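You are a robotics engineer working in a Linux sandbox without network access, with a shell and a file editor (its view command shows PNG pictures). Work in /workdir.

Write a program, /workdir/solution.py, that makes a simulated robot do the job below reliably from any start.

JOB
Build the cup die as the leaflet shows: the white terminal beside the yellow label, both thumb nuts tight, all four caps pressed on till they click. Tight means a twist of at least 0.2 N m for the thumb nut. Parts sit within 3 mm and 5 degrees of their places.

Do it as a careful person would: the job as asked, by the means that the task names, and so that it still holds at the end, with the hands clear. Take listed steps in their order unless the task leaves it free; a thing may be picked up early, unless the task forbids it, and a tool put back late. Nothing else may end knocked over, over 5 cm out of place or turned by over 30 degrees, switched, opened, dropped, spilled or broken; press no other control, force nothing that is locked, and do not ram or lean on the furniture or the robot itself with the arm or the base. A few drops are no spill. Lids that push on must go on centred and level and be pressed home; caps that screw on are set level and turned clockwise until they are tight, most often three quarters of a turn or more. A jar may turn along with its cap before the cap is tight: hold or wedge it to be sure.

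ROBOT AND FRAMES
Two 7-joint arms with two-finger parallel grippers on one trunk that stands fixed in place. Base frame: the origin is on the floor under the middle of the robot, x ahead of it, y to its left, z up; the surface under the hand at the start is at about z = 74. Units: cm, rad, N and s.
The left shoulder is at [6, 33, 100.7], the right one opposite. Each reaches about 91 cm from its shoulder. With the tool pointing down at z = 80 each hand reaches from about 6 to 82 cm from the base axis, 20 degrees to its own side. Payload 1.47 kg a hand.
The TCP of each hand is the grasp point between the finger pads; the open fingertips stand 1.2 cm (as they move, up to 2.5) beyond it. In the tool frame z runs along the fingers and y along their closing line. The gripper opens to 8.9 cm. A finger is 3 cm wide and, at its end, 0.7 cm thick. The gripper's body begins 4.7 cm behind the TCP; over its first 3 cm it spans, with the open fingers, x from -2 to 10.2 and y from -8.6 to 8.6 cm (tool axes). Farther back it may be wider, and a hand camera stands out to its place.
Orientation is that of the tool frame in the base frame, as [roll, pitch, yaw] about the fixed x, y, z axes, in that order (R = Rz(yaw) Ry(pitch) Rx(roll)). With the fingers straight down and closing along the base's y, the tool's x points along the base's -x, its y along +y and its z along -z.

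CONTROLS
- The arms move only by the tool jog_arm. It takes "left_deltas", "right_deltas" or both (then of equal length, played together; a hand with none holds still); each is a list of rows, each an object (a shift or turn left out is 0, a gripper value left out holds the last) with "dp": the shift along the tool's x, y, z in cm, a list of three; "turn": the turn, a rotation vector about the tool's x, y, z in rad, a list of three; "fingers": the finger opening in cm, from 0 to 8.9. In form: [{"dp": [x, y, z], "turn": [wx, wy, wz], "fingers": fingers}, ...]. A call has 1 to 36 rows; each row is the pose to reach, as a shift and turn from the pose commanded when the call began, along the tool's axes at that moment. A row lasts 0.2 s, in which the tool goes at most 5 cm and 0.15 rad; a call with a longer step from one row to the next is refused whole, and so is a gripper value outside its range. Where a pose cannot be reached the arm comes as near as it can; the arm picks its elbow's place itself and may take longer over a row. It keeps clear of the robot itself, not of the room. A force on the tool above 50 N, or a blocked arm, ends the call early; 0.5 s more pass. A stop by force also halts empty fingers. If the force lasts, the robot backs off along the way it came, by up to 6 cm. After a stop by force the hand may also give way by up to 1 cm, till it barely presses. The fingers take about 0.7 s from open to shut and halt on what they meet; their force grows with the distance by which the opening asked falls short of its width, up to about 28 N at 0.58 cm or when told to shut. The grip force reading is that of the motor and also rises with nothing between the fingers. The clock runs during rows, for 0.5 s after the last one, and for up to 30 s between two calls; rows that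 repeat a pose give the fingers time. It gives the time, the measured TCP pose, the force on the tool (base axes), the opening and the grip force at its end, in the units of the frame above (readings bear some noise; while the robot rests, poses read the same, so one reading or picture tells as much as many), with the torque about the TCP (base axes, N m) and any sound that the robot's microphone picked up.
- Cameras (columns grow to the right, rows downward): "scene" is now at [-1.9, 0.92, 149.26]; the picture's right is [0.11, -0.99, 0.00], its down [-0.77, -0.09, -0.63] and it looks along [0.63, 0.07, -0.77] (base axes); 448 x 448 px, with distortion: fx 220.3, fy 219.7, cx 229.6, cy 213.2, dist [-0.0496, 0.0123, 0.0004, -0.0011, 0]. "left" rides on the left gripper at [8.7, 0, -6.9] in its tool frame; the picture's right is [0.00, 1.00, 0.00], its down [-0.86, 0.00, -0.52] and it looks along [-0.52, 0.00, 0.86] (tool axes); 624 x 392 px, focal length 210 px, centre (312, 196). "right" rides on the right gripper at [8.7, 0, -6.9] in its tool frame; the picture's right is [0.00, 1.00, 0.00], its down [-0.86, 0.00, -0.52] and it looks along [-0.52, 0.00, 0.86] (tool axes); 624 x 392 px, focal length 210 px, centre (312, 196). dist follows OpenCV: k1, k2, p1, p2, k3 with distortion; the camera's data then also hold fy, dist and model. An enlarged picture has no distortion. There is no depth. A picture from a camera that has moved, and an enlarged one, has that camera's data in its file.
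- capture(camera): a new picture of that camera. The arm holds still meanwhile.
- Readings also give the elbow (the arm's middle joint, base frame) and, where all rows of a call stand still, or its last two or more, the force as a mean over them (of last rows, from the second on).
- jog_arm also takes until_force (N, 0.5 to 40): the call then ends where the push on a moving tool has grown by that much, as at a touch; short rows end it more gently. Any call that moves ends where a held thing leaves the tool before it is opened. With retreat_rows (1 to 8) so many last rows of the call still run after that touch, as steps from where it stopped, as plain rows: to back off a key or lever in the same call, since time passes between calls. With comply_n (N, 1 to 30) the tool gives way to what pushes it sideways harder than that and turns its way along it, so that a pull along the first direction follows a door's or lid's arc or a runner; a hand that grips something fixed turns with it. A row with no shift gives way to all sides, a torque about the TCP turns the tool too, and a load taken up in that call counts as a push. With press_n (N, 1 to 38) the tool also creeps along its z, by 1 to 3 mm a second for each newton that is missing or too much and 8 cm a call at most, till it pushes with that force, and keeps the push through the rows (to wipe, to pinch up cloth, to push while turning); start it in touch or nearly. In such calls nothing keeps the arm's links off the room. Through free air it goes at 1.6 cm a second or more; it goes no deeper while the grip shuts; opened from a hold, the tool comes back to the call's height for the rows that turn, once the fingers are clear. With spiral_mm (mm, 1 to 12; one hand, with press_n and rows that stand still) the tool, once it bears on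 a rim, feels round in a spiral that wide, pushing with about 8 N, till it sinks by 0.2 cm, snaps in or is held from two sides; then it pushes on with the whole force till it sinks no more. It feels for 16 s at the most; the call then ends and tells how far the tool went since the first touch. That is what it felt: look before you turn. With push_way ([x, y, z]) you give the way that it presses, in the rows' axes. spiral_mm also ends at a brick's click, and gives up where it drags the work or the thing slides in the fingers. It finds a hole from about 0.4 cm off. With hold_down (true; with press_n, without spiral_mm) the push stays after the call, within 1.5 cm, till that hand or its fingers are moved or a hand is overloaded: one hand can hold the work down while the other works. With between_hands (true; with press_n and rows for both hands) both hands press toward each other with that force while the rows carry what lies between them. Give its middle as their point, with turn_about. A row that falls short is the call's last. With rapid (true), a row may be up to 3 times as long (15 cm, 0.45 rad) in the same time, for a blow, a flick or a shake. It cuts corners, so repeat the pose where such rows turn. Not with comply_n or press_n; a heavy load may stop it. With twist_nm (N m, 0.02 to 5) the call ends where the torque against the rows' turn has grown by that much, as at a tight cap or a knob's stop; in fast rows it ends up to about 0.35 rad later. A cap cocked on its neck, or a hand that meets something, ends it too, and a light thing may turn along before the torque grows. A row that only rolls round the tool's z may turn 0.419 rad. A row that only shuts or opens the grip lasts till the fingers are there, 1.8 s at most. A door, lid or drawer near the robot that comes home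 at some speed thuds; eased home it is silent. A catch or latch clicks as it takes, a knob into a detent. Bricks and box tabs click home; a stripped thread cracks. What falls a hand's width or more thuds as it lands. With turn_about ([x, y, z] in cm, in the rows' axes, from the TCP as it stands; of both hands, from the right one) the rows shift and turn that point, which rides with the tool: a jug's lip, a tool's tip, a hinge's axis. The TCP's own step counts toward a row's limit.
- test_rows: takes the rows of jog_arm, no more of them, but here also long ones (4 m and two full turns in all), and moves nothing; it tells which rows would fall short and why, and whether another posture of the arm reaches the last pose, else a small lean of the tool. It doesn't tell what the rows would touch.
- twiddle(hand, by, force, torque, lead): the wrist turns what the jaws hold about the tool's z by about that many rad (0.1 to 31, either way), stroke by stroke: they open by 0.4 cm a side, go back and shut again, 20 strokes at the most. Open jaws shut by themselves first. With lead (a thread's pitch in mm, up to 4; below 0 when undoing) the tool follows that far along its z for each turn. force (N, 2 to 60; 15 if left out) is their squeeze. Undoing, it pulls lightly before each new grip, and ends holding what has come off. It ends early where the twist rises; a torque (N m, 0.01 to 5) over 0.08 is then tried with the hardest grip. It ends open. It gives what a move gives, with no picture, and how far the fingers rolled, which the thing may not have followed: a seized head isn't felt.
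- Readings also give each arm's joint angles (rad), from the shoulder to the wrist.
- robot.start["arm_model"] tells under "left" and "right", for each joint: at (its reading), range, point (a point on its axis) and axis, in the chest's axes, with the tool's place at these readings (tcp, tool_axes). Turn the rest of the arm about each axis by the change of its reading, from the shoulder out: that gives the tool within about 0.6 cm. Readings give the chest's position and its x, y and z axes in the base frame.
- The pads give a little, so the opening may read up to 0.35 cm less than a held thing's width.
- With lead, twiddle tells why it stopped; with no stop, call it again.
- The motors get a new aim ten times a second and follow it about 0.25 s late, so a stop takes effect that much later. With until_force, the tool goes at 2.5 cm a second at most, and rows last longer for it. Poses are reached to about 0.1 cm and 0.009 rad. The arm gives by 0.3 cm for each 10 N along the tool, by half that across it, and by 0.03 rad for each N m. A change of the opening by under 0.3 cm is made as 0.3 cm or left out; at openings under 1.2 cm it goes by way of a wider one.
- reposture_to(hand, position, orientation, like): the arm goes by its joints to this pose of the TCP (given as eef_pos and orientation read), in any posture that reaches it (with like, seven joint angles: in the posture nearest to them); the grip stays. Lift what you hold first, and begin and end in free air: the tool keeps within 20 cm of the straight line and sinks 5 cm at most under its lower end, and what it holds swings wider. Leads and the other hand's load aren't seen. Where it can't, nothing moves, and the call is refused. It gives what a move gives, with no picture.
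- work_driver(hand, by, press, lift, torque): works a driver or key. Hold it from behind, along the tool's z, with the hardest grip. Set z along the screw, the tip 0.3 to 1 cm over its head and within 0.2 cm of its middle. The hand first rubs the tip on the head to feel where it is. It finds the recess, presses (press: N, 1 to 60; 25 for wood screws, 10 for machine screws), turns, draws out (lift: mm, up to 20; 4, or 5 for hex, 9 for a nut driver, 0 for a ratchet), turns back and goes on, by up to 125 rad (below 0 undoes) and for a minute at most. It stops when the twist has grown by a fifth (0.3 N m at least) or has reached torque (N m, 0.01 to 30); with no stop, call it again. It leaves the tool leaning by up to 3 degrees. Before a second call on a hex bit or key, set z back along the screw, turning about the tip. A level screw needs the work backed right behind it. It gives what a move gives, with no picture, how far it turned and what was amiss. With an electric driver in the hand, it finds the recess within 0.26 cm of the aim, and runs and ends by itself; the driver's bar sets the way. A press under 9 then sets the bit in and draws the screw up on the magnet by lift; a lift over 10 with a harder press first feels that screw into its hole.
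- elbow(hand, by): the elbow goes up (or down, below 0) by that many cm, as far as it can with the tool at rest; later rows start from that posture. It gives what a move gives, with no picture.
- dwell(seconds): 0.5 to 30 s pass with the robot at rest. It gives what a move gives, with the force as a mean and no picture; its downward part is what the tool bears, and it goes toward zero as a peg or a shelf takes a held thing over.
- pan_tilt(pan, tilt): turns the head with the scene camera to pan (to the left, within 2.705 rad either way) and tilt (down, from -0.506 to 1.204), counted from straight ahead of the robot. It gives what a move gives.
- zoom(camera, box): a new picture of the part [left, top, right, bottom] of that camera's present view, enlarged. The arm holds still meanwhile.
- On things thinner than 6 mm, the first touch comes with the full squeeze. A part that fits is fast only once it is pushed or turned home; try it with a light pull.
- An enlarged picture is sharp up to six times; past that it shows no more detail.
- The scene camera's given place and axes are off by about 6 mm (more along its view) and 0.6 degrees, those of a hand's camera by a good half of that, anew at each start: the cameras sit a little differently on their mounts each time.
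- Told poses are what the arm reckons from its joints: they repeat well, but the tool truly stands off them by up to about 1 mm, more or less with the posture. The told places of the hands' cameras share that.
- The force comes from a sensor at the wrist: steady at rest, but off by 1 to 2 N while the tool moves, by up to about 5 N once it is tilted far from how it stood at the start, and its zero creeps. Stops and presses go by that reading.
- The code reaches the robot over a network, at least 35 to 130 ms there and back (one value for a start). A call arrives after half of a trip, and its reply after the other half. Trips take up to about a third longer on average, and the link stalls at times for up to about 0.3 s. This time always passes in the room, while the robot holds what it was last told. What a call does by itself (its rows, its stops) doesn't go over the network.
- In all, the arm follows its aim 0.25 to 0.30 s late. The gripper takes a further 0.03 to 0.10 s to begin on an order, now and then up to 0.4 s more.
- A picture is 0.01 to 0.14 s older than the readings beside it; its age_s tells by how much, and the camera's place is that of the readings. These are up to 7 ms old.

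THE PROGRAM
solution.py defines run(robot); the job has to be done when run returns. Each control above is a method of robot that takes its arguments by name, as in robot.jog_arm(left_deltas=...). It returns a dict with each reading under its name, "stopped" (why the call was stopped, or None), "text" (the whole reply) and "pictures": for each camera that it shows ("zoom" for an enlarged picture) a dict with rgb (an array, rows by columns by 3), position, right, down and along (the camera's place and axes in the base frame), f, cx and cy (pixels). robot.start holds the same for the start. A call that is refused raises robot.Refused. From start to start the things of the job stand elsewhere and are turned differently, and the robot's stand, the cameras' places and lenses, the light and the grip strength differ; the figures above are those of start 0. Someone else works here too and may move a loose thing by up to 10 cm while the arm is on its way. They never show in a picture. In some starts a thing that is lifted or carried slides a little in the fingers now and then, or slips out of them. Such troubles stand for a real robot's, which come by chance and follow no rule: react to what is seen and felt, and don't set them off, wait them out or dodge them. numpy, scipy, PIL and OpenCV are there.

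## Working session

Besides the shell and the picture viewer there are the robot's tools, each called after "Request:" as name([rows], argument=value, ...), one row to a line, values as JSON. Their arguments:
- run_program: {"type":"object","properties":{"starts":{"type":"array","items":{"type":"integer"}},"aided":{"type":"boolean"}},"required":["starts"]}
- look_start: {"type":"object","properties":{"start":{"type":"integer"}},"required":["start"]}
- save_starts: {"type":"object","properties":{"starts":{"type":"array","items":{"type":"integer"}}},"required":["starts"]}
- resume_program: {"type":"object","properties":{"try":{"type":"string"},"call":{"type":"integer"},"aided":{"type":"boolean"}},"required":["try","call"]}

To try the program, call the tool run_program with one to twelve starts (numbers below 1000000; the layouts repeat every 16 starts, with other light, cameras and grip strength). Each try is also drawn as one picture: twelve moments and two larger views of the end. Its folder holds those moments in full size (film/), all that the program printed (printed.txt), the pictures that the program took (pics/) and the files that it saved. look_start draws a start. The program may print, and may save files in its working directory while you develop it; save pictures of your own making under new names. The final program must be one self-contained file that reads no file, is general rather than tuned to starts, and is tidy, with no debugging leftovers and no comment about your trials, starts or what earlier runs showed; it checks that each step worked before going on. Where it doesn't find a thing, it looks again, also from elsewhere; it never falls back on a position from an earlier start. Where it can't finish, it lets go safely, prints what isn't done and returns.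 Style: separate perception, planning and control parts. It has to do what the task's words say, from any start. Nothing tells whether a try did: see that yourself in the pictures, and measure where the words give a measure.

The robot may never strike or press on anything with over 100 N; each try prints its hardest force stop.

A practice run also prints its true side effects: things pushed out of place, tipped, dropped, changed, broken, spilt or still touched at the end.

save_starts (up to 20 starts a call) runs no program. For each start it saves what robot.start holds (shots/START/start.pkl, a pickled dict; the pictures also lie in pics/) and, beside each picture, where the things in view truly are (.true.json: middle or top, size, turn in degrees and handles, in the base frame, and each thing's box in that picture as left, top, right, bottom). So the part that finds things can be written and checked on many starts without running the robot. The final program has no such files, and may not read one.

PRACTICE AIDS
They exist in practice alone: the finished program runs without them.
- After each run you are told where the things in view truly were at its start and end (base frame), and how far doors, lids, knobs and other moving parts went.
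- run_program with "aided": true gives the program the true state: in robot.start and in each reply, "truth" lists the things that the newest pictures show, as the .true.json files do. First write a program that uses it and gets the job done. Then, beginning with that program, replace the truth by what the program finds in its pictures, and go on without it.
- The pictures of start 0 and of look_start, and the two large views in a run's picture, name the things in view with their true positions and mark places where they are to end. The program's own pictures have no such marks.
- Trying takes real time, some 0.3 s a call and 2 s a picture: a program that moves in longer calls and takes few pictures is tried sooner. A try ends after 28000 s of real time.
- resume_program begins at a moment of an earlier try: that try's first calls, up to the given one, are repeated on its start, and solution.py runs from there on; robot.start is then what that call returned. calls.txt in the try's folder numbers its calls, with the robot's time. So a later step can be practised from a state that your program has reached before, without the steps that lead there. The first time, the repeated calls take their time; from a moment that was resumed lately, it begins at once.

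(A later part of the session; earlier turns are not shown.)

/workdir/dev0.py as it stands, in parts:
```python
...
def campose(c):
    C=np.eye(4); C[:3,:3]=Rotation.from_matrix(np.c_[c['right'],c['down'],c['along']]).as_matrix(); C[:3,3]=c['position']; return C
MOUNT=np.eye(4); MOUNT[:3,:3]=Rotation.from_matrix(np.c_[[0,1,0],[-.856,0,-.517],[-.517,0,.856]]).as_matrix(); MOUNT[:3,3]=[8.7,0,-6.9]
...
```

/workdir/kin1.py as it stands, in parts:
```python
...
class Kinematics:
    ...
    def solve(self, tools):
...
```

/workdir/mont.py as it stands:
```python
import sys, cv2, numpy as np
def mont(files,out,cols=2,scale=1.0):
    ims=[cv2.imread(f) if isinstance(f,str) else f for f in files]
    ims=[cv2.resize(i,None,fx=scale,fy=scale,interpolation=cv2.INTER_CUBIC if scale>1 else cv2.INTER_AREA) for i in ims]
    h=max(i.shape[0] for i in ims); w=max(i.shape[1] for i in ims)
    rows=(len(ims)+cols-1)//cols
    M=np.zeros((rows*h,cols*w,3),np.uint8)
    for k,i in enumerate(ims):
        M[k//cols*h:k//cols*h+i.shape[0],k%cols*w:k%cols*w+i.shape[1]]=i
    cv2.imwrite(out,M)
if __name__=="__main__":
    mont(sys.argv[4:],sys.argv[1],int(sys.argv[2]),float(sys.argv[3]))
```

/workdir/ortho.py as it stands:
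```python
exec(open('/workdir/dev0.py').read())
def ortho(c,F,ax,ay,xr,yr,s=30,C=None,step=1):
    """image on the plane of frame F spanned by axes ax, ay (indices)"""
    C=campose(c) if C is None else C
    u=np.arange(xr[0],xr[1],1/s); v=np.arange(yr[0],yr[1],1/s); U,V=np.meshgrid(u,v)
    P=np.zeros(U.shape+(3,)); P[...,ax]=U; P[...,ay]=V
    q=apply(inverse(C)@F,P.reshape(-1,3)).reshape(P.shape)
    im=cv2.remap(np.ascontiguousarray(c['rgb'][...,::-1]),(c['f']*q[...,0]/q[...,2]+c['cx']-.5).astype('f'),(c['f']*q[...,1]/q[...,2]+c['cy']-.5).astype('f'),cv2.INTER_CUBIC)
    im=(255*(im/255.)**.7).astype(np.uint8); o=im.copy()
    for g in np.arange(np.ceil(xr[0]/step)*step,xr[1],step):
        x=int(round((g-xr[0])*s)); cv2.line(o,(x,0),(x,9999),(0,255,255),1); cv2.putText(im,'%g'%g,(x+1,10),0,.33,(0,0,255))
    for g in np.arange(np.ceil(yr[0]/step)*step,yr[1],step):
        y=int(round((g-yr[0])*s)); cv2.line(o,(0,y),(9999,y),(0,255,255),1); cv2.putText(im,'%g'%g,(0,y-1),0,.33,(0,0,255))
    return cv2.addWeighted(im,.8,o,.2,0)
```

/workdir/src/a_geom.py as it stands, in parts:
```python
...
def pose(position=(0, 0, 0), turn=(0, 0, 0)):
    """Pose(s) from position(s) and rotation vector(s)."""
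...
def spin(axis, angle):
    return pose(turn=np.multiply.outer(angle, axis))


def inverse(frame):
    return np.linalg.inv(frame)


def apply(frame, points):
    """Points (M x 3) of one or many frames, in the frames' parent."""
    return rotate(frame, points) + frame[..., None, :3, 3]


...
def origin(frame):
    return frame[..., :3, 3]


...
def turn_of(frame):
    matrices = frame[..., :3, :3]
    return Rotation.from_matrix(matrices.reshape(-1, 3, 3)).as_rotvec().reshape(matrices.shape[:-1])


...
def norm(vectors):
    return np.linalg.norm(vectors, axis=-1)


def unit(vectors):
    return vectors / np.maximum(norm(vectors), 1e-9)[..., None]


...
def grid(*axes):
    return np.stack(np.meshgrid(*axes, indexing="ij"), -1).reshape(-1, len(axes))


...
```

View /workdir/v/a.png

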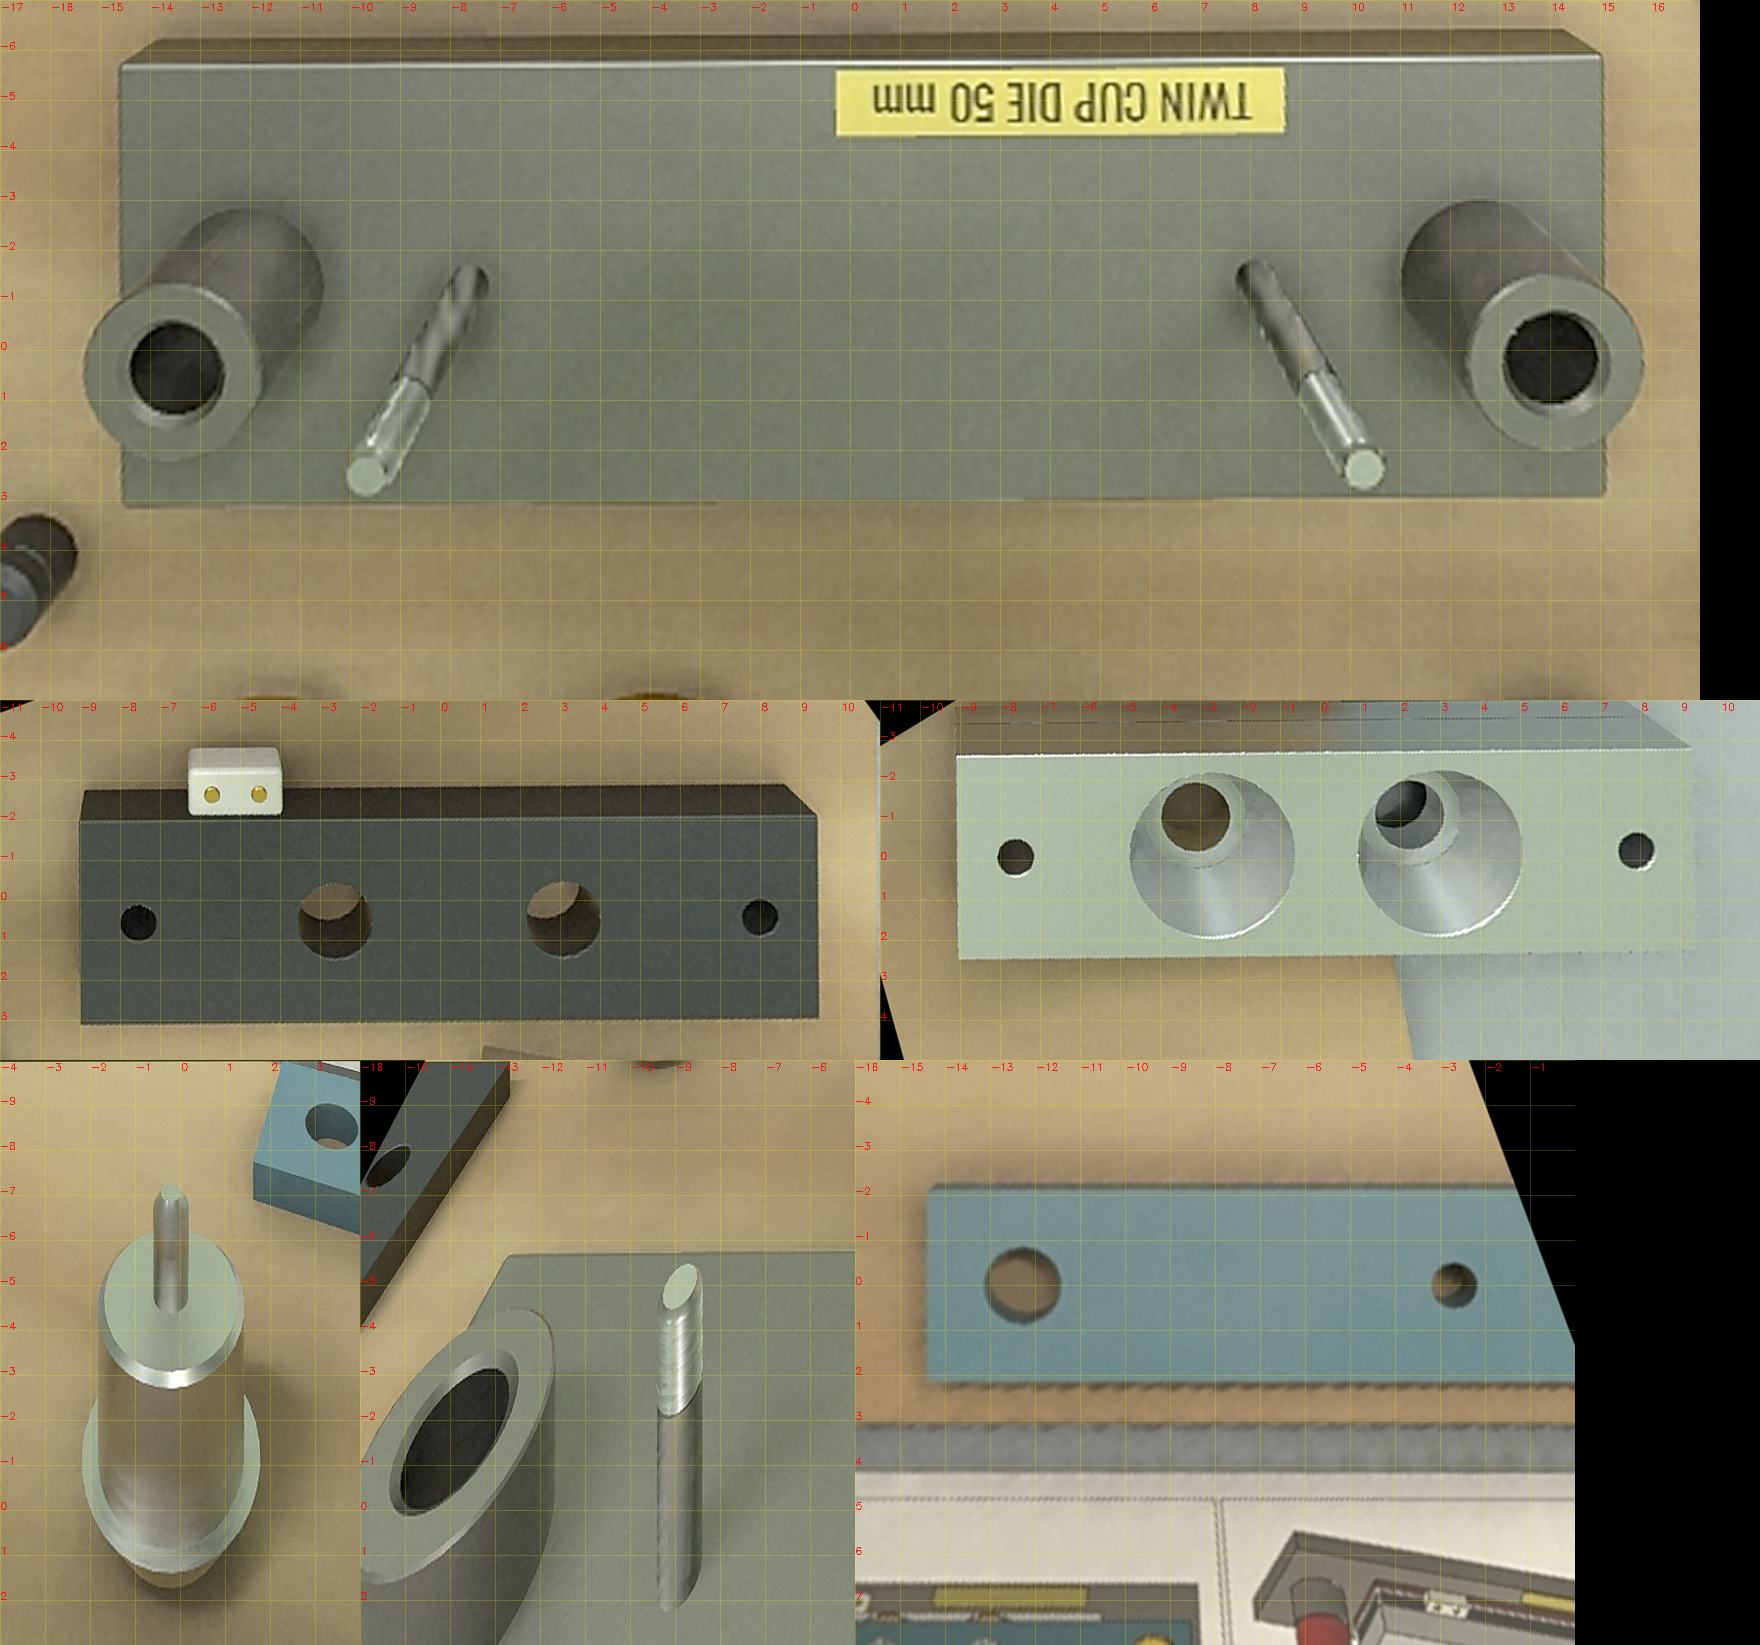

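```bash
cd /workdir; cat > src/b_shape.py <<'EOF'


class Shape:
    """A rigid thing: edges that show in pictures, and solids that hide edges or stand in the way."""

    def __init__(self, pitch=0.2):
        self.pitch = pitch
        self.points = np.zeros((0, 3))
        self.tangents = np.zeros((0, 3))
        self.depths = np.zeros(0)       # how far an edge lies down a bore
        self.boxes = []                 # (low corner, high corner)
        self.drums = []                 # (x, y, low z, its radius, high z, its radius)

    def _add(self, points, tangents, depth=0.0):
        self.points = np.r_[self.points, points]
        self.tangents = np.r_[self.tangents, np.broadcast_to(tangents, points.shape)]
        self.depths = np.r_[self.depths, np.full(len(points), depth)]
        return self

    def _shares(self, length, least):
        count = max(least, int(length / self.pitch))
        return (np.arange(count) + 0.5) / count

    def line(self, start, end):
        way = np.subtract(end, start)
        return self._add(start + np.outer(self._shares(norm(way), 2), way), unit(way))

    def circle(self, radius, z, x=0.0, depth=0.0):
        angles = 2 * np.pi * self._shares(2 * np.pi * radius, 16)
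        cos, sin, zero = np.cos(angles), np.sin(angles), 0 * angles
        return self._add(np.c_[x + radius * cos, radius * sin, z + zero], np.c_[-sin, cos, zero], depth)

    def rectangle(self, low, high, z):
        corners = [(low[0], low[1], z), (high[0], low[1], z), (high[0], high[1], z), (low[0], high[1], z)]
        for i in range(4):
            self.line(corners[i - 1], corners[i])
        return self

    def box(self, one, other):
        low, high = np.minimum(one, other), np.maximum(one, other)
        self.boxes.append((low, high))
        for x, y in grid((low[0], high[0]), (low[1], high[1])):
            self.line((x, y, low[2]), (x, y, high[2]))
        return self.rectangle(low, high, low[2]).rectangle(low, high, high[2])

    def lathe(self, *profile, x=0.0):
        """A turned body from (radius, z) pairs, listed from the bottom up."""
        for radius, z in profile:
            self.circle(radius, z, x)
        for (r0, z0), (r1, z1) in zip(profile, profile[1:]):
            if z1 > z0:
                self.drums.append((x, 0.0, z0, r0, z1, r1))
        return self

    @property
    def centre(self):
        return (self.points.min(0) + self.points.max(0)) / 2

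    @property
    def radius(self):
        return norm(self.points - self.centre).max()

    def outline(self, eyes, stride=1):
        """Edge points, their tangents and whether they show, for N eye places in the shape's frame."""
        count = len(eyes)
        points = [np.broadcast_to(self.points[::stride], (count,) + self.points[::stride].shape)]
        tangents = [np.broadcast_to(self.tangents[::stride], points[0].shape)]
        valid = [np.ones(points[0].shape[:2], bool)]
        for x, y, z0, r0, z1, r1 in self.drums:
            shares = (self._shares((z1 - z0) / stride, 1) if z1 - z0 > 0.3 else np.zeros(0))[None, :, None]
            offset = eyes[:, :2] - (x, y)
            cosine = (r0 + (r1 - r0) * (eyes[:, 2] - z0) / (z1 - z0)) / np.maximum(norm(offset), 1e-6)
            for side in (-1, 1):
                angle = np.arctan2(offset[:, 1], offset[:, 0]) + side * np.arccos(np.clip(cosine, -1, 1))
                outward = np.c_[np.cos(angle), np.sin(angle), 0 * angle][:, None]
                way = (r1 - r0) * outward + (z1 - z0) * Z
                points.append((x, y, z0) + r0 * outward + shares * way)
                tangents.append(np.broadcast_to(unit(way), points[-1].shape))
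                valid.append(np.broadcast_to(np.abs(cosine[:, None]) < 1, points[-1].shape[:2]))
        points, tangents, valid = (np.concatenate(item, 1) for item in (points, tangents, valid))
        mouths = points.copy()
        mouths[:, :len(self.depths[::stride]), 2] += self.depths[::stride]
        return points, tangents, valid & ~self.hides(mouths, eyes[:, None])

    def hides(self, points, eye, skin=0.008):
        """Whether a solid lies between each point and the eye."""
        ray = eye - points
        ray = np.where(np.abs(ray) < 1e-6, 1e-6, ray)
        hidden = np.zeros(points.shape[:-1], bool)
        for low, high in self.boxes:
            near, far = (low + skin - points) / ray, (high - skin - points) / ray
            enter, leave = np.minimum(near, far).max(-1), np.maximum(near, far).min(-1)
            hidden |= np.maximum(enter, 0) < np.minimum(leave, 1)
        for x, y, z0, r0, z1, r1 in self.drums:
            near, far = (z0 + skin - points[..., 2]) / ray[..., 2], (z1 - skin - points[..., 2]) / ray[..., 2]
            enter, leave = np.maximum(np.minimum(near, far), 0), np.minimum(np.maximum(near, far), 1)
            slope = (r1 - r0) / (z1 - z0)
            dx, dy = points[..., 0] - x, points[..., 1] - y
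            radius, growth = r0 - skin + slope * (points[..., 2] - z0), slope * ray[..., 2]
            a = ray[..., 0] ** 2 + ray[..., 1] ** 2 - growth ** 2
            b = dx * ray[..., 0] + dy * ray[..., 1] - radius * growth
            c = dx ** 2 + dy ** 2 - radius ** 2
            closest = np.clip(-b / np.maximum(a, 1e-6), enter, leave)
            inside = [(a * t + 2 * b) * t + c < 0 for t in (enter, leave, closest)]
            hidden |= (enter < leave) & (inside[0] | inside[1] | inside[2])
        return hidden

    def distance(self, points):
        """Distance from each point to the nearest solid; below 0 inside one."""
        gaps = [np.abs(points - (low + high) / 2) - (high - low) / 2 for low, high in self.boxes]
        for x, y, z0, r0, z1, r1 in self.drums:
            radius = np.interp(points[..., 2], (z0, z1), (r0, r1))
            gaps.append(np.stack([norm(points[..., :2] - (x, y)) - radius,
                                  np.abs(points[..., 2] - (z0 + z1) / 2) - (z1 - z0) / 2], -1))
        return np.min([norm(np.maximum(gap, 0)) + np.minimum(gap.max(-1), 0) for gap in gaps], 0)
EOF
cat > dims.py <<'EOF'
exec(open('/workdir/ortho.py').read()); exec(open('/workdir/src/b_shape.py').read())
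from mont import mont
class V:
    def __init__(s,z,src='cam'):
        s.z=z; s.im=cv2.GaussianBlur(z['rgb'].astype('f'),(0,0),0.8); s.f=z['f']; s.c=np.array([z['cx'],z['cy']])-.5
        s.C=campose(z) if src=='cam' else z['tool']@MOUNT; s.hand=z['hand']
        g=Shape(9); w=z['width']/2; tip=-3+np.sqrt(30.25-(w-.9)**2)
        for sg in(-1,1): g.box((-1.9,sg*(w-.3),-7),(1.9,sg*(w+1.9),tip+.4)); g.box((-1.9,sg*w,-8),(1.9,sg*9,tip-3.6))
        g.box((-3,-6,-12),(3.3,6,-4.3)); s.g=g
    def px(s,c): return s.f*c[...,:2]/c[...,2:]+s.c
    def match(s,uv,n,w):
        k=np.arange(-int(w)-2,int(w)+3); t=np.c_[-n[:,1],n[:,0]]; prof=0
        for o in(-1.5,0,1.5):
            m=(uv[:,None]+k[None,:,None]*n[:,None]+o*t[:,None]).astype('f'); prof=prof+cv2.remap(s.im,m,None,cv2.INTER_LINEAR,borderMode=cv2.BORDER_REPLICATE)/3
        g=norm(prof[:,2:]-prof[:,:-2]); a,b,c=g[:,:-2],g[:,1:-1],g[:,2:]; kk=k[2:-2]
        sc=np.where((b>=a)&(b>c)&(b>6),np.minimum(b,30)*np.exp(-.5*(kk/(.6*w))**2),0); j=sc.argmax(1); i=np.arange(len(j))
        return kk[j]+.5*(a[i,j]-c[i,j])/np.minimum(a[i,j]-2*b[i,j]+c[i,j],-1e-6), sc[i,j]>0
def draw(v,shape,T,C):
    P,Tn,ok=shape.outline(origin(inverse(T)@C)[None]); uv=v.px(apply(inverse(C)@T,P[0][ok[0]]))
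    im=cv2.resize(v.z['rgb'][...,::-1],None,fx=1.5,fy=1.5,interpolation=cv2.INTER_CUBIC)
    for u in uv: cv2.circle(im,tuple(int(x) for x in ((u+.5)*1.5-.5)*16),12,(255,0,255),-1,cv2.LINE_AA,4)
    return im
def bundle(fn,d0,T,views,K,psig,ksig=1e-6,dsig=.1,vsig=1e-6,wins=(.4,.3,.2,.12,.08,.05,.04,.03,.03)):
    names=list(d0); nd=len(names); nv=len(views)
    sig=np.r_[psig,np.ones(6)*ksig,[dsig]*nd,np.tile(np.array([1,1,1,.02,.02,.02])*vsig,nv)]; x=np.zeros(len(sig))
    def cam(x,j): o=x[12+nd+6*j:][:6]; return views[j].C@K@pose(x[6:9],x[9:12])@pose(o[:3],o[3:])
    def sh(x):
        s0=fn(**d0); cnt=[]; f=s0._shares
        return fn(**{n:d0[n]+x[12+i] for i,n in enumerate(names)})
    for w in wins:
        Tx=lambda x:T@pose(x[:3],x[3:6]); H=np.diag(1/sig**2); gr=-x/sig**2; S=sh(x); rms=[]
        Sd=[sh(x+1e-5*np.eye(len(x))[12+i]) for i in range(nd)]
        for j,v in enumerate(views):
            C=cam(x,j); M=inverse(C)@Tx(x); eye=origin(inverse(M))[None]; P,Tn,ok=S.outline(eye); P,Tn,ok=P[0],Tn[0],ok[0]
            c=apply(M,P); uv=v.px(c); ok&=(uv>6).all(1)&(uv<(617,385)).all(1)&(c[:,2]>1)&~v.g.hides(apply(MOUNT,c),origin(MOUNT))
            if ok.sum()<5: continue
            t=unit(v.px(apply(M,P+.01*Tn))-uv)[ok]; n=np.c_[-t[:,1],t[:,0]]; wp=max(1.6,w*v.f/np.median(c[ok,2]))
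            r,f=v.match(uv[ok],n,wp); J=np.zeros((ok.sum(),len(x)))
            for i in list(range(12))+list(range(12+nd+6*j,18+nd+6*j)):
                y=x.copy(); y[i]+=1e-5; J[:,i]=((v.px(apply(inverse(cam(y,j))@Tx(y),P[ok]))-uv[ok])*n).sum(1)/1e-5
            for i in range(nd):
                Pd=Sd[i].outline(eye)[0][0]
                if len(Pd)==len(P): J[:,12+i]=((v.px(apply(M,Pd[ok]))-uv[ok])*n).sum(1)/1e-5
            W=f/(1+(r/(.35*wp))**2)**2/(wp/2)**2; H+=J.T@(W[:,None]*J); gr+=J.T@(W*r); rms.append((np.median(np.abs(r[f])),f.mean()))
        x+=np.linalg.solve(H,gr)
    print('pose',origin(Tx(x)),np.degrees(turn_of(Tx(x))),'K',x[6:12]); print({n:round(float(d0[n]+x[12+i]),3) for i,n in enumerate(names)}); print('med',np.array(rms).T.round(2))
    if vsig>1e-3: print(x[12+nd:].reshape(-1,6)[:,:3].T.round(2))
    return Tx(x),K@pose(x[6:9],x[9:12]),sh(x),[cam(x,j) for j in range(nv)]
L=pickle.load(open('runs/005_start0/log.pkl','rb'))
Zs=[(i,l[2]['pictures']['zoom']) for i,l in enumerate(L) if l[0]=='zoom']
def near(P,r=.1,src='cam'): return [V(z,src) for i,z in Zs if norm(z['at']-P)<r]
def die(L,Wd,t,sx,sr,sh,sc,st,bx,br,bh,bi,bc,l0,l1,m0,m1):
    s=Shape(.2501).box((-L,-Wd,-t),(L,Wd,0)).rectangle((l0,m0),(l1,m1),0)
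    for g in(-1,1):
        s.lathe((sr,0),(sr,st),(sr,sh-sc),(sr-sc,sh),x=g*sx).lathe((br,0),(br,bh),x=g*bx).circle(bi,bh-bc,g*bx,bc).circle(bi+bc,bh,g*bx)
    return s
if __name__=='__main__':
  for src in('cam','tool'):
    vs=near([55,8,78],11,src); vs=[v for v in vs if v.hand=='left' and abs(v.z['at'][0]-55)<.1]
    d=dict(L=15,Wd=4.5,t=1.4,sx=7.9,sr=.4,sh=5.5,sc=.1,st=4,bx=12.5,br=1.6,bh=3,bi=.85,bc=.15,l0=-8.7,l1=.3,m0=-4.35,m1=-3)
    T0=pose([53.5,8,76.6],[0,0,-np.pi/2])
    T,K,S,Cs=bundle(die,d,T0,vs,np.eye(4),[1,1,1,.02,.02,.02],np.array([.5,.5,.5,.01,.01,.01]),.2,wins=(.6,.5,.4,.3,.2,.15,.12,.08,.08,.05,.04,.03,.03))
    if src=='cam': pickle.dump(K,open('Kleft.pkl','wb')); mont([draw(vs[j],S,T,Cs[j]) for j in(0,1,7,9)],'v/a.png',2)
EOF
python3 dims.py
```

```text
pose [53.529  8.066 76.92 ] [  0.036   0.02  -89.784] K [-0.118 -0.006 -0.522 -0.003 -0.002  0.003]
{'L': 14.958, 'Wd': 4.39, 't': 1.861, 'sx': 7.919, 'sr': 0.4, 'sh': 5.746, 'sc': 0.104, 'st': 3.845, 'bx': 12.429, 'br': 1.583, 'bh': 2.966, 'bi': 0.823, 'bc': 0.148, 'l0': -8.52, 'l1': 0.501, 'm0': -4.271, 'm1': -2.956}
med [[0.23 0.55 0.47 0.35 0.48 0.39 0.23 0.28 0.28 0.25 0.35 0.42 0.3  0.3  0.28 0.32 0.53 0.28]
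 [0.9  0.86 0.88 0.95 0.94 0.93 0.94 0.95 0.95 0.96 0.82 0.89 0.95 0.76 0.85 0.86 0.89 0.86]]
pose [53.489  8.056 76.946] [  0.159  -0.023 -90.427] K [ 0.082  0.182 -0.287  0.    -0.007  0.013]
{'L': 14.815, 'Wd': 4.367, 't': 1.591, 'sx': 7.809, 'sr': 0.387, 'sh': 5.77, 'sc': 0.095, 'st': 3.861, 'bx': 12.283, 'br': 1.544, 'bh': 2.989, 'bi': 0.814, 'bc': 0.146, 'l0': -8.436, 'l1': 0.497, 'm0': -4.283, 'm1': -2.952}
med [[0.43 0.47 0.52 0.37 0.56 0.81 0.29 0.62 0.55 0.44 0.41 0.41 0.37 0.76 0.45 0.67 0.71 0.84]
 [0.87 0.84 0.74 0.95 0.86 0.88 0.96 0.78 0.83 0.97 0.67 0.75 0.96 0.76 0.77 0.88 0.61 0.69]]
```

View /workdir/v/a.png

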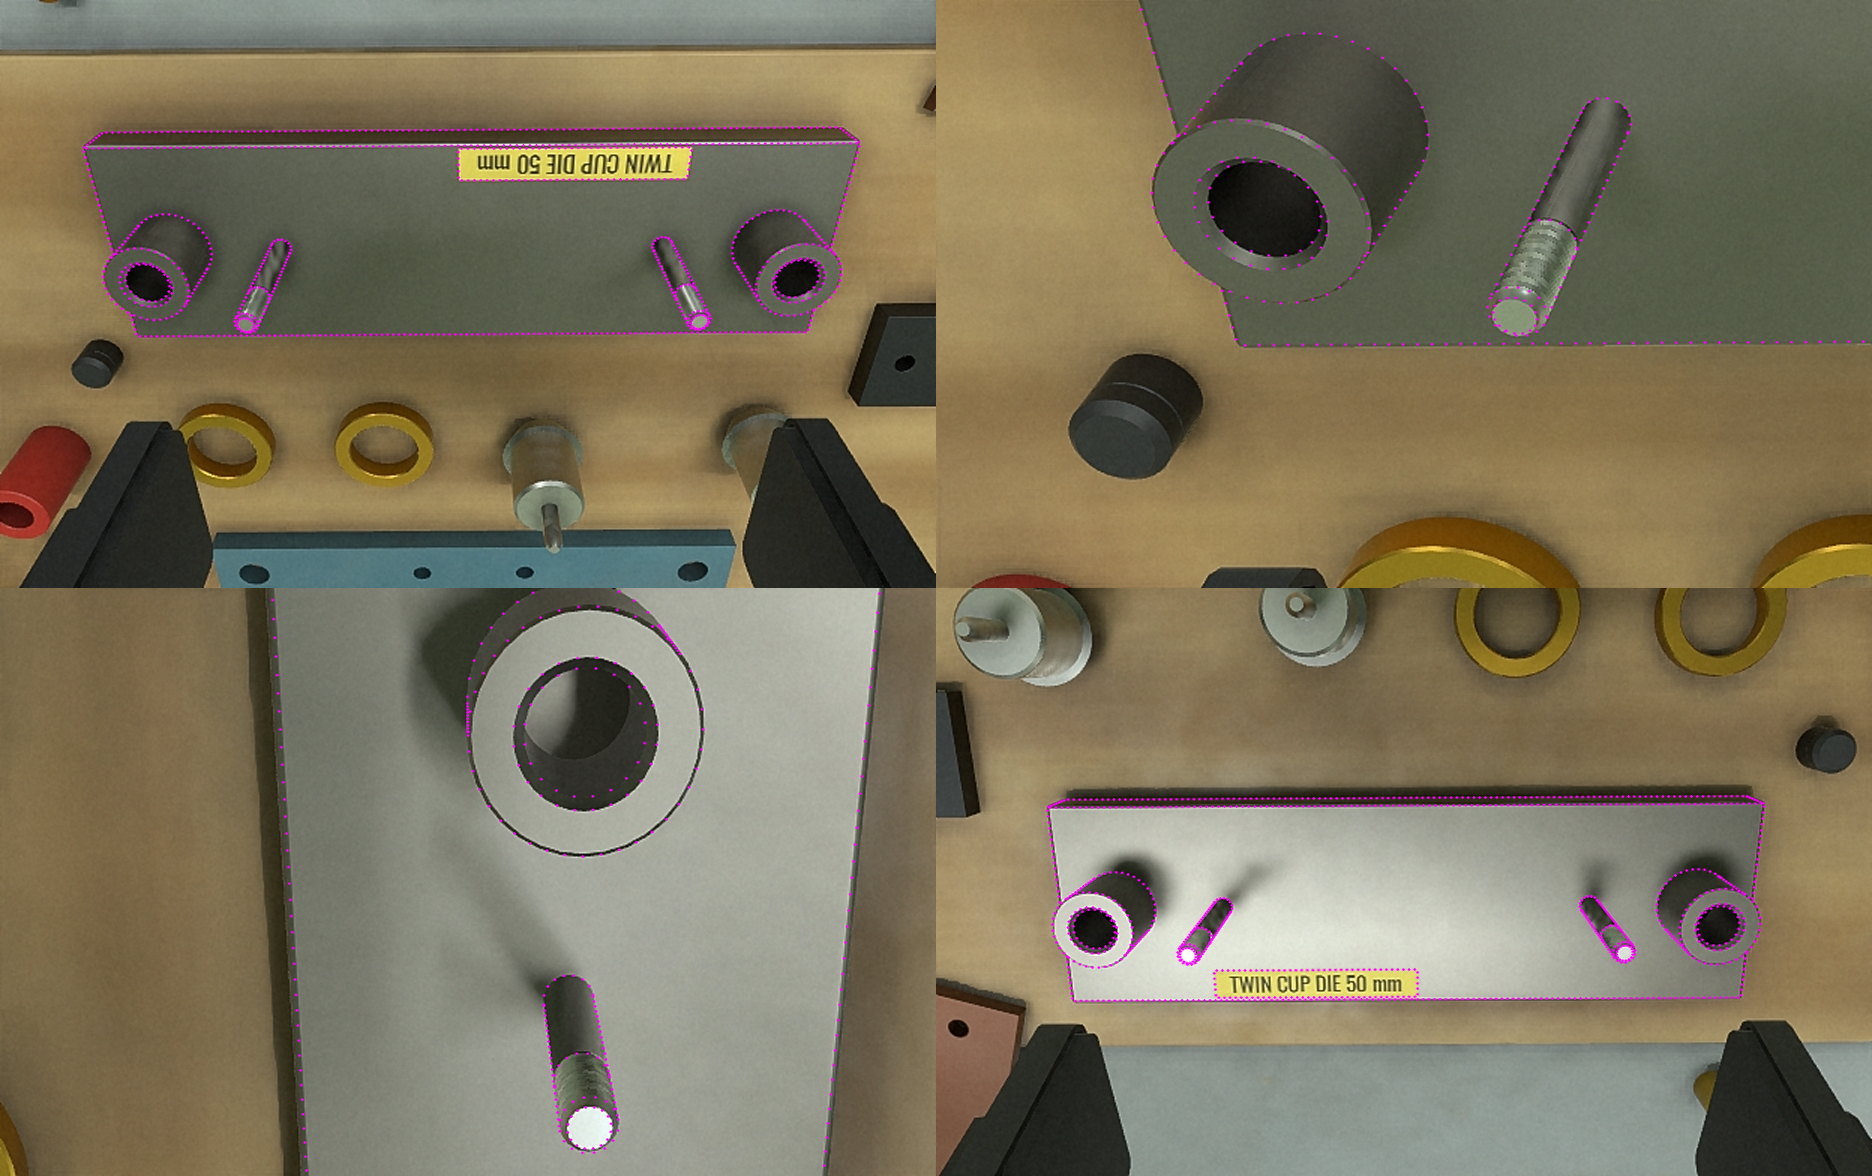

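```bash
cd /workdir; cat > dims2.py <<'EOF'
from dims import *
K=pickle.load(open('Kleft.pkl','rb'))
ims=[]
def go(name,fn,d,P,T0,K,r=.1,show=(0,),wins=(.5,.4,.3,.2,.12,.08,.05,.04,.03,.03),vs=None,**k):
    print('==',name); vs=vs or near(P,r)
    T,K2,S,Cs=bundle(fn,d,T0,vs,K,k.pop('psig',[1,1,1,.1,.1,.1]),wins=wins,**k)
    for j in show: ims.append(draw(vs[j],S,T,Cs[j]))
    return T,K2
def plate(L,Wd,t): return Shape(.2501).box((-L,-Wd,0),(L,Wd,t))
def ins(sx,sr,Wd): return plate(9.4,Wd,.8).circle(sr,.8,sx).circle(sr,.8,-sx)
def heater(sx,sr,px,pr,Wd,a,b,c,e): return plate(9.4,Wd,1.2).circle(sr,1.2,sx).circle(sr,1.2,-sx).circle(pr,1.2,px).circle(pr,1.2,-px).box((a,-3.8,c),(b,-2.6,e))
def cav(sx,sr,px,pr,Wd,fz,fr,hr):
    s=plate(9.4,Wd,2.2)
    for g in(-1,1): s.circle(sr,2.2,g*sx).circle(pr,2.2,g*px).circle(fr,fz,g*px,2).circle(hr,fz,g*px,2)
    return s
go('ins',ins,dict(sx=7.95,sr=.46,Wd=2.6),[40,31.1,75],pose([40,31.1,74.75],[0,0,-17*DEG])@spin(Y,-4*DEG),K,vsig=.02)
go('heater',heater,dict(sx=7.95,sr=.46,px=2.9,pr=.95,Wd=2.6,a=4.2,b=6.6,c=.1,e=1.1),[59.4,36,76],pose([58.8+1.2,36,75.2],[0,0,-90*DEG]),K,show=(3,),vsig=.02)
go('cav',cav,dict(sx=7.95,sr=.46,px=2.9,pr=2.1,Wd=2.6,fz=.8,fr=1.3,hr=.95),[68.7,46,77],pose([68.7,46,75.2],[0,0,79*DEG]),K,show=(3,),vsig=.02)
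def punch(r0,z1,z2,r,z3,c,sr,sc,tr): return Shape(.15).lathe((r0,0),(2,z1),(2,z2),(r,z2),(r,z3-c),(r-c,z3),(sr,z3),(sr,7.1-sc),(tr,7.1))
go('punch',punch,dict(r0=1.2,z1=1.3,z2=1.4,r=1.65,z3=4.6,c=.12,sr=.4,sc=.25,tr=.22),[64.8,22.4,78.7],pose([64.8,22.4,75.2]),K,show=(3,),psig=[1,1,1,1e-4,1e-4,1e-4],dsig=.2,vsig=.02)
mont(ims,'v/a.png',2)
EOF
python3 dims2.py
```

```text
== ins
pose [40.029 31.131 74.852] [  0.687  -4.34  -16.952] K [-0.  0.  0. -0. -0.  0.]
{'sx': 7.913, 'sr': 0.465, 'Wd': 2.588}
med [[0.14 0.25 0.11 0.1 ]
 [0.99 0.98 0.99 0.98]]
[[-0.02 -0.01 -0.02 -0.01]
 [ 0.02  0.    0.02  0.01]
 [ 0.02 -0.    0.    0.01]]
== heater
pose [60.007 36.079 75.287] [  0.377  -0.346 -89.788] K [-0.  0.  0. -0. -0.  0.]
{'sx': 7.909, 'sr': 0.459, 'px': 2.907, 'pr': 0.951, 'Wd': 2.586, 'a': 4.243, 'b': 6.601, 'c': 0.243, 'e': 1.057}
med [[0.16 0.14 0.16 0.18]
 [0.99 0.99 0.98 1.  ]]
[[-0.   -0.01 -0.01  0.  ]
 [ 0.01  0.01 -0.    0.02]
 [-0.    0.02  0.    0.  ]]
== cav
pose [68.716 46.063 75.247] [-0.372 -0.292 79.329] K [-0.  0.  0. -0. -0. -0.]
{'sx': 7.917, 'sr': 0.464, 'px': 2.906, 'pr': 2.119, 'Wd': 2.586, 'fz': 0.836, 'fr': 1.373, 'hr': 0.93}
med [[0.24 0.15 0.32 0.19]
 [0.98 0.99 0.99 0.9 ]]
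[[-0.02 -0.    0.    0.  ]
 [ 0.01  0.   -0.    0.03]
 [ 0.01  0.01 -0.    0.01]]
== punch
pose [64.821 22.461 75.342] [ 0.     0.001 -0.   ] K [-0.  0.  0. -0. -0.  0.]
{'r0': 1.296, 'z1': 1.294, 'z2': 1.295, 'r': 1.649, 'z3': 4.6, 'c': -0.002, 'sr': 0.399, 'sc': 0.25, 'tr': 0.222}
med [[0.14 0.12 0.12 0.11]
 [0.96 0.96 0.95 0.94]]
[[-0.01  0.   -0.01  0.  ]
 [ 0.01  0.01  0.    0.01]
 [ 0.01  0.    0.02 -0.  ]]
```

View /workdir/v/a.png

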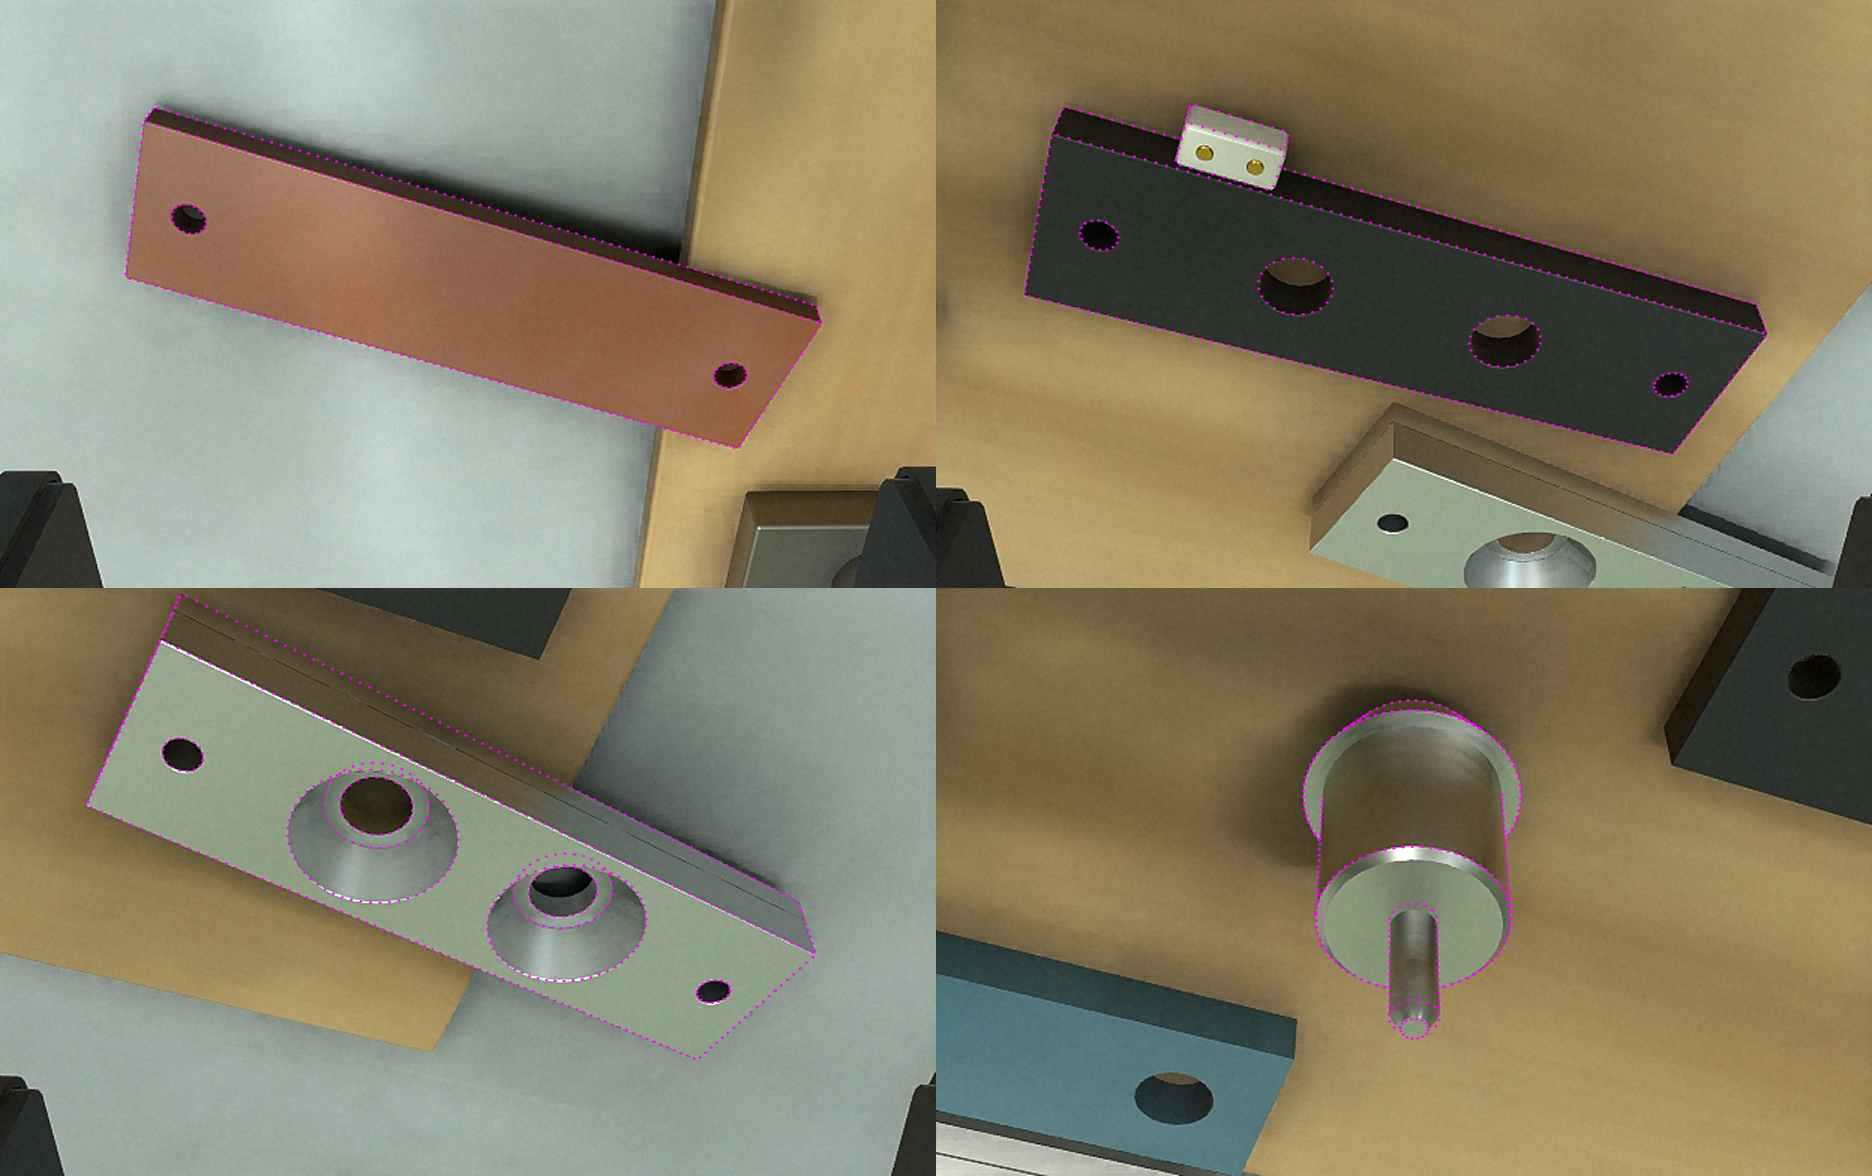

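```bash
cd /workdir; cat > dims3.py <<'EOF'
from dims import *
KL=pickle.load(open('Kleft.pkl','rb')); ims=[]
def crop(im,v,P,C,h=150):
    u=((v.px(apply(inverse(C),[P]))[0]+.5)*1.5).astype(int); im=cv2.copyMakeBorder(im,300,300,300,300,0); return cv2.resize(im[u[1]+300-h:u[1]+300+h,u[0]+300-h:u[0]+300+h],(450,450),interpolation=cv2.INTER_CUBIC)
def go(name,fn,d,P,T0,K,r=.1,show=(0,),wins=(.5,.4,.3,.2,.12,.08,.05,.04,.03,.03),vs=None,h=110,**k):
    print('==',name); vs=vs or near(P,r)
    T,K2,S,Cs=bundle(fn,d,T0,vs,K,k.pop('psig',[1,1,1,1e-4,1e-4,1e-4]),wins=wins,**k)
    for j in show: ims.append(crop(draw(vs[j],S,T,Cs[j]),vs[j],apply(T,[S.centre])[0],Cs[j],h))
    return T,K2
def pp(bx,br,px,pr,Wd):
    s=Shape(.25).box((-14.5,-Wd,0),(14.5,Wd,1.2))
    for g in(-1,1): s.circle(br,1.2,g*bx).circle(pr,1.2,g*px)
    return s
vs=[V(z) for i,z in Zs if i in(94,99,103)]
T,K=go('pp',pp,dict(bx=12.4,br=.88,px=2.9,pr=.5,Wd=2.1),None,pose([74.5,8,75.2],[0,0,-np.pi/2]),np.eye(4),vs=vs,psig=[.03,.03,.01,.001,.001,.002],ksig=np.array([.5,.5,.5,.01,.01,.01]),show=(),dsig=.03)
def two(name,fn,d,P,z,h=110):
    T,_=go(name,fn,d,P,pose([P[0],P[1],z]),K,dsig=1e-5,vsig=.1,show=(),wins=(.4,.3,.3,.2,.1))
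    go(name,fn,d,P,T,K,dsig=.03,vsig=.05,show=(0,1),wins=(.15,.1,.1,.06,.05,.04,.03,.03),h=h)
two('nut',lambda r,c,hr,hc:Shape(.1).lathe((r,0),(r,1.6-c),(r-c,1.6)).circle(hr,1.6-hc,0,hc).circle(hr+hc,1.6),dict(r=1.33,c=.06,hr=.41,hc=.07),[49.5,-22.5,76],75.2)
two('plug',lambda r,c,cz,b:Shape(.1).lathe((r-b,0),(r,b),(r,2-cz),(r-c,2)),dict(r=.9,c=.15,cz=.15,b=.1),[49.5,-17,76],75.2)
two('ycap',lambda r,c,cz,h,g:Shape(.1).lathe((r,0),(r,g),(r,h-cz),(r-c,h)),dict(r=1.3,c=.2,cz=.2,h=1.7,g=1.15),[57.5,-22,76],75.2)
two('bcap',lambda r,c,cz,g:Shape(.1).lathe((r,0),(r,g),(r,1.7-cz),(r-c,1.7)),dict(r=.9,c=.2,cz=.2,g=1.05),[57.5,-16.5,76],75.2)
two('ring',lambda r,c,hr:Shape(.1).lathe((r,0),(r,1-c),(r-c,1)).circle(hr+c,1),dict(r=2.5,c=.06,hr=1.72),[65.5,-4.7,75.7],75.2,200)
two('spring',lambda r,c,hr:Shape(.1).lathe((r,0),(r,4.6-c),(r-c,4.6)).circle(hr,4.6-c,0,c),dict(r=1.6,c=.06,hr=.88),[66,-13.5,77.5],75.2,220)
two('pillar',lambda r,c,cz,R,H,hr:Shape(.1).lathe((R,0),(R,H),(r,H),(r,11-cz),(r-c,11)).circle(hr,H),dict(r=.8,c=.3,cz=.3,R=1.7,H=3,hr=.95),[73.5,-14.5,80.7],75.2,260)
def punch(r0,z1,z2,r,z3,c,sr,sc,tr): return Shape(.1).lathe((r0,0),(2,z1),(r,z2),(r,z3-c),(r-c,z3),(sr,z3),(sr,7.1-sc),(tr,7.1))
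go('punch',punch,dict(r0=1.3,z1=1.3,z2=1.45,r=1.65,z3=4.7,c=.15,sr=.4,sc=.3,tr=.2),[64.8,22.4,78.7],pose([64.82,22.46,75.25]),KL,show=(0,3),dsig=.05,vsig=.02,wins=(.1,.1,.06,.05,.04,.03),h=200)
mont(ims,'v/a.png',4)
z=L[103][2]['pictures']['zoom']; a=ortho(z,pose([53.5,8,75.2]),1,0,(-48,48),(-14,30),18,C=campose(z)@K,step=2); cv2.imwrite('v/b.png',a)
EOF
python3 dims3.py | grep -v '^ *\[' 
```

```text
== pp
pose [74.494  8.011 75.201] [  0.051   0.046 -89.915] K [ 0.102 -0.115  0.228 -0.005 -0.003 -0.002]
{'bx': 12.4, 'br': 0.838, 'px': 2.902, 'pr': 0.482, 'Wd': 2.098}
med [[0.07 0.09 0.16]
== nut
pose [ 49.478 -22.477  75.29 ] [-0. -0. -0.] K [-0.  0.  0.  0. -0.  0.]
{'r': 1.33, 'c': 0.06, 'hr': 0.41, 'hc': 0.07}
med [[0.69 1.07]
== nut
pose [ 49.555 -22.545  75.134] [ 0.  0. -0.] K [-0. -0. -0. -0. -0. -0.]
{'r': 1.319, 'c': 0.025, 'hr': 0.423, 'hc': 0.07}
med [[0.19 0.35]
== plug
pose [ 49.543 -17.037  75.088] [-0. -0.  0.] K [-0. -0. -0.  0. -0.  0.]
{'r': 0.9, 'c': 0.15, 'cz': 0.15, 'b': 0.1}
med [[0.21 0.49]
== plug
pose [ 49.547 -17.02   75.126] [-0.  0.  0.] K [-0.  0.  0.  0. -0.  0.]
{'r': 0.899, 'c': 0.15, 'cz': 0.159, 'b': 0.066}
med [[0.13 0.11]
== ycap
pose [ 57.88  -22.276  74.461] [-0.  0.  0.] K [ 0. -0. -0.  0.  0.  0.]
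{'r': 1.3, 'c': 0.2, 'cz': 0.2, 'h': 1.7, 'g': 1.15}
med [[0.86 0.89]
== ycap
pose [ 57.882 -22.258  74.528] [-0.  0.  0.] K [-0. -0. -0.  0.  0.  0.]
{'r': 1.305, 'c': 0.21, 'cz': 0.207, 'h': 1.68, 'g': 1.151}
med [[0.64 0.83]
== bcap
pose [ 57.609 -16.561  75.06 ] [-0. -0. -0.] K [ 0. -0. -0.  0.  0. -0.]
{'r': 0.9, 'c': 0.2, 'cz': 0.2, 'g': 1.05}
med [[0.32 0.39]
== bcap
pose [ 57.601 -16.553  75.093] [-0. -0. -0.] K [ 0. -0. -0.  0.  0. -0.]
{'r': 0.899, 'c': 0.197, 'cz': 0.213, 'g': 1.031}
med [[0.13 0.15]
== ring
pose [65.581 -4.722 75.121] [-0. -0. -0.] K [-0. -0. -0.  0. -0. -0.]
{'r': 2.5, 'c': 0.06, 'hr': 1.72}
med [[0.44 0.52]
== ring
pose [65.557 -4.716 75.146] [-0. -0. -0.] K [-0. -0. -0.  0. -0. -0.]
{'r': 2.5, 'c': 0.06, 'hr': 1.716}
med [[0.13 0.19]
== spring
pose [ 66.085 -13.504  75.078] [-0. -0. -0.] K [ 0. -0. -0.  0. -0. -0.]
{'r': 1.6, 'c': 0.06, 'hr': 0.88}
med [[0.28 0.32]
== spring
pose [ 66.048 -13.497  75.097] [-0.    -0.001  0.   ] K [-0.  0.  0.  0. -0. -0.]
{'r': 1.596, 'c': -0.001, 'hr': 0.871}
med [[0.15 0.09]
== pillar
pose [ 73.586 -14.501  75.133] [-0. -0.  0.] K [ 0.  0. -0. -0.  0.  0.]
{'r': 0.8, 'c': 0.3, 'cz': 0.3, 'R': 1.7, 'H': 3.0, 'hr': 0.95}
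med [[0.61 0.53]
== pillar
pose [ 73.597 -14.511  75.116] [-0.  0.  0.] K [ 0. -0. -0.  0.  0.  0.]
{'r': 0.803, 'c': 0.304, 'cz': 0.308, 'R': 1.7, 'H': 2.976, 'hr': 0.971}
med [[0.18 0.19]
== punch
pose [64.822 22.461 75.289] [ 0.     0.001 -0.   ] K [-0.  0.  0. -0. -0.  0.]
{'r0': 1.269, 'z1': 1.342, 'z2': 1.358, 'r': 1.649, 'z3': 4.804, 'c': 0.149, 'sr': 0.399, 'sc': 0.3, 'tr': 0.22}
med [[0.16 0.12 0.12 0.12]
```

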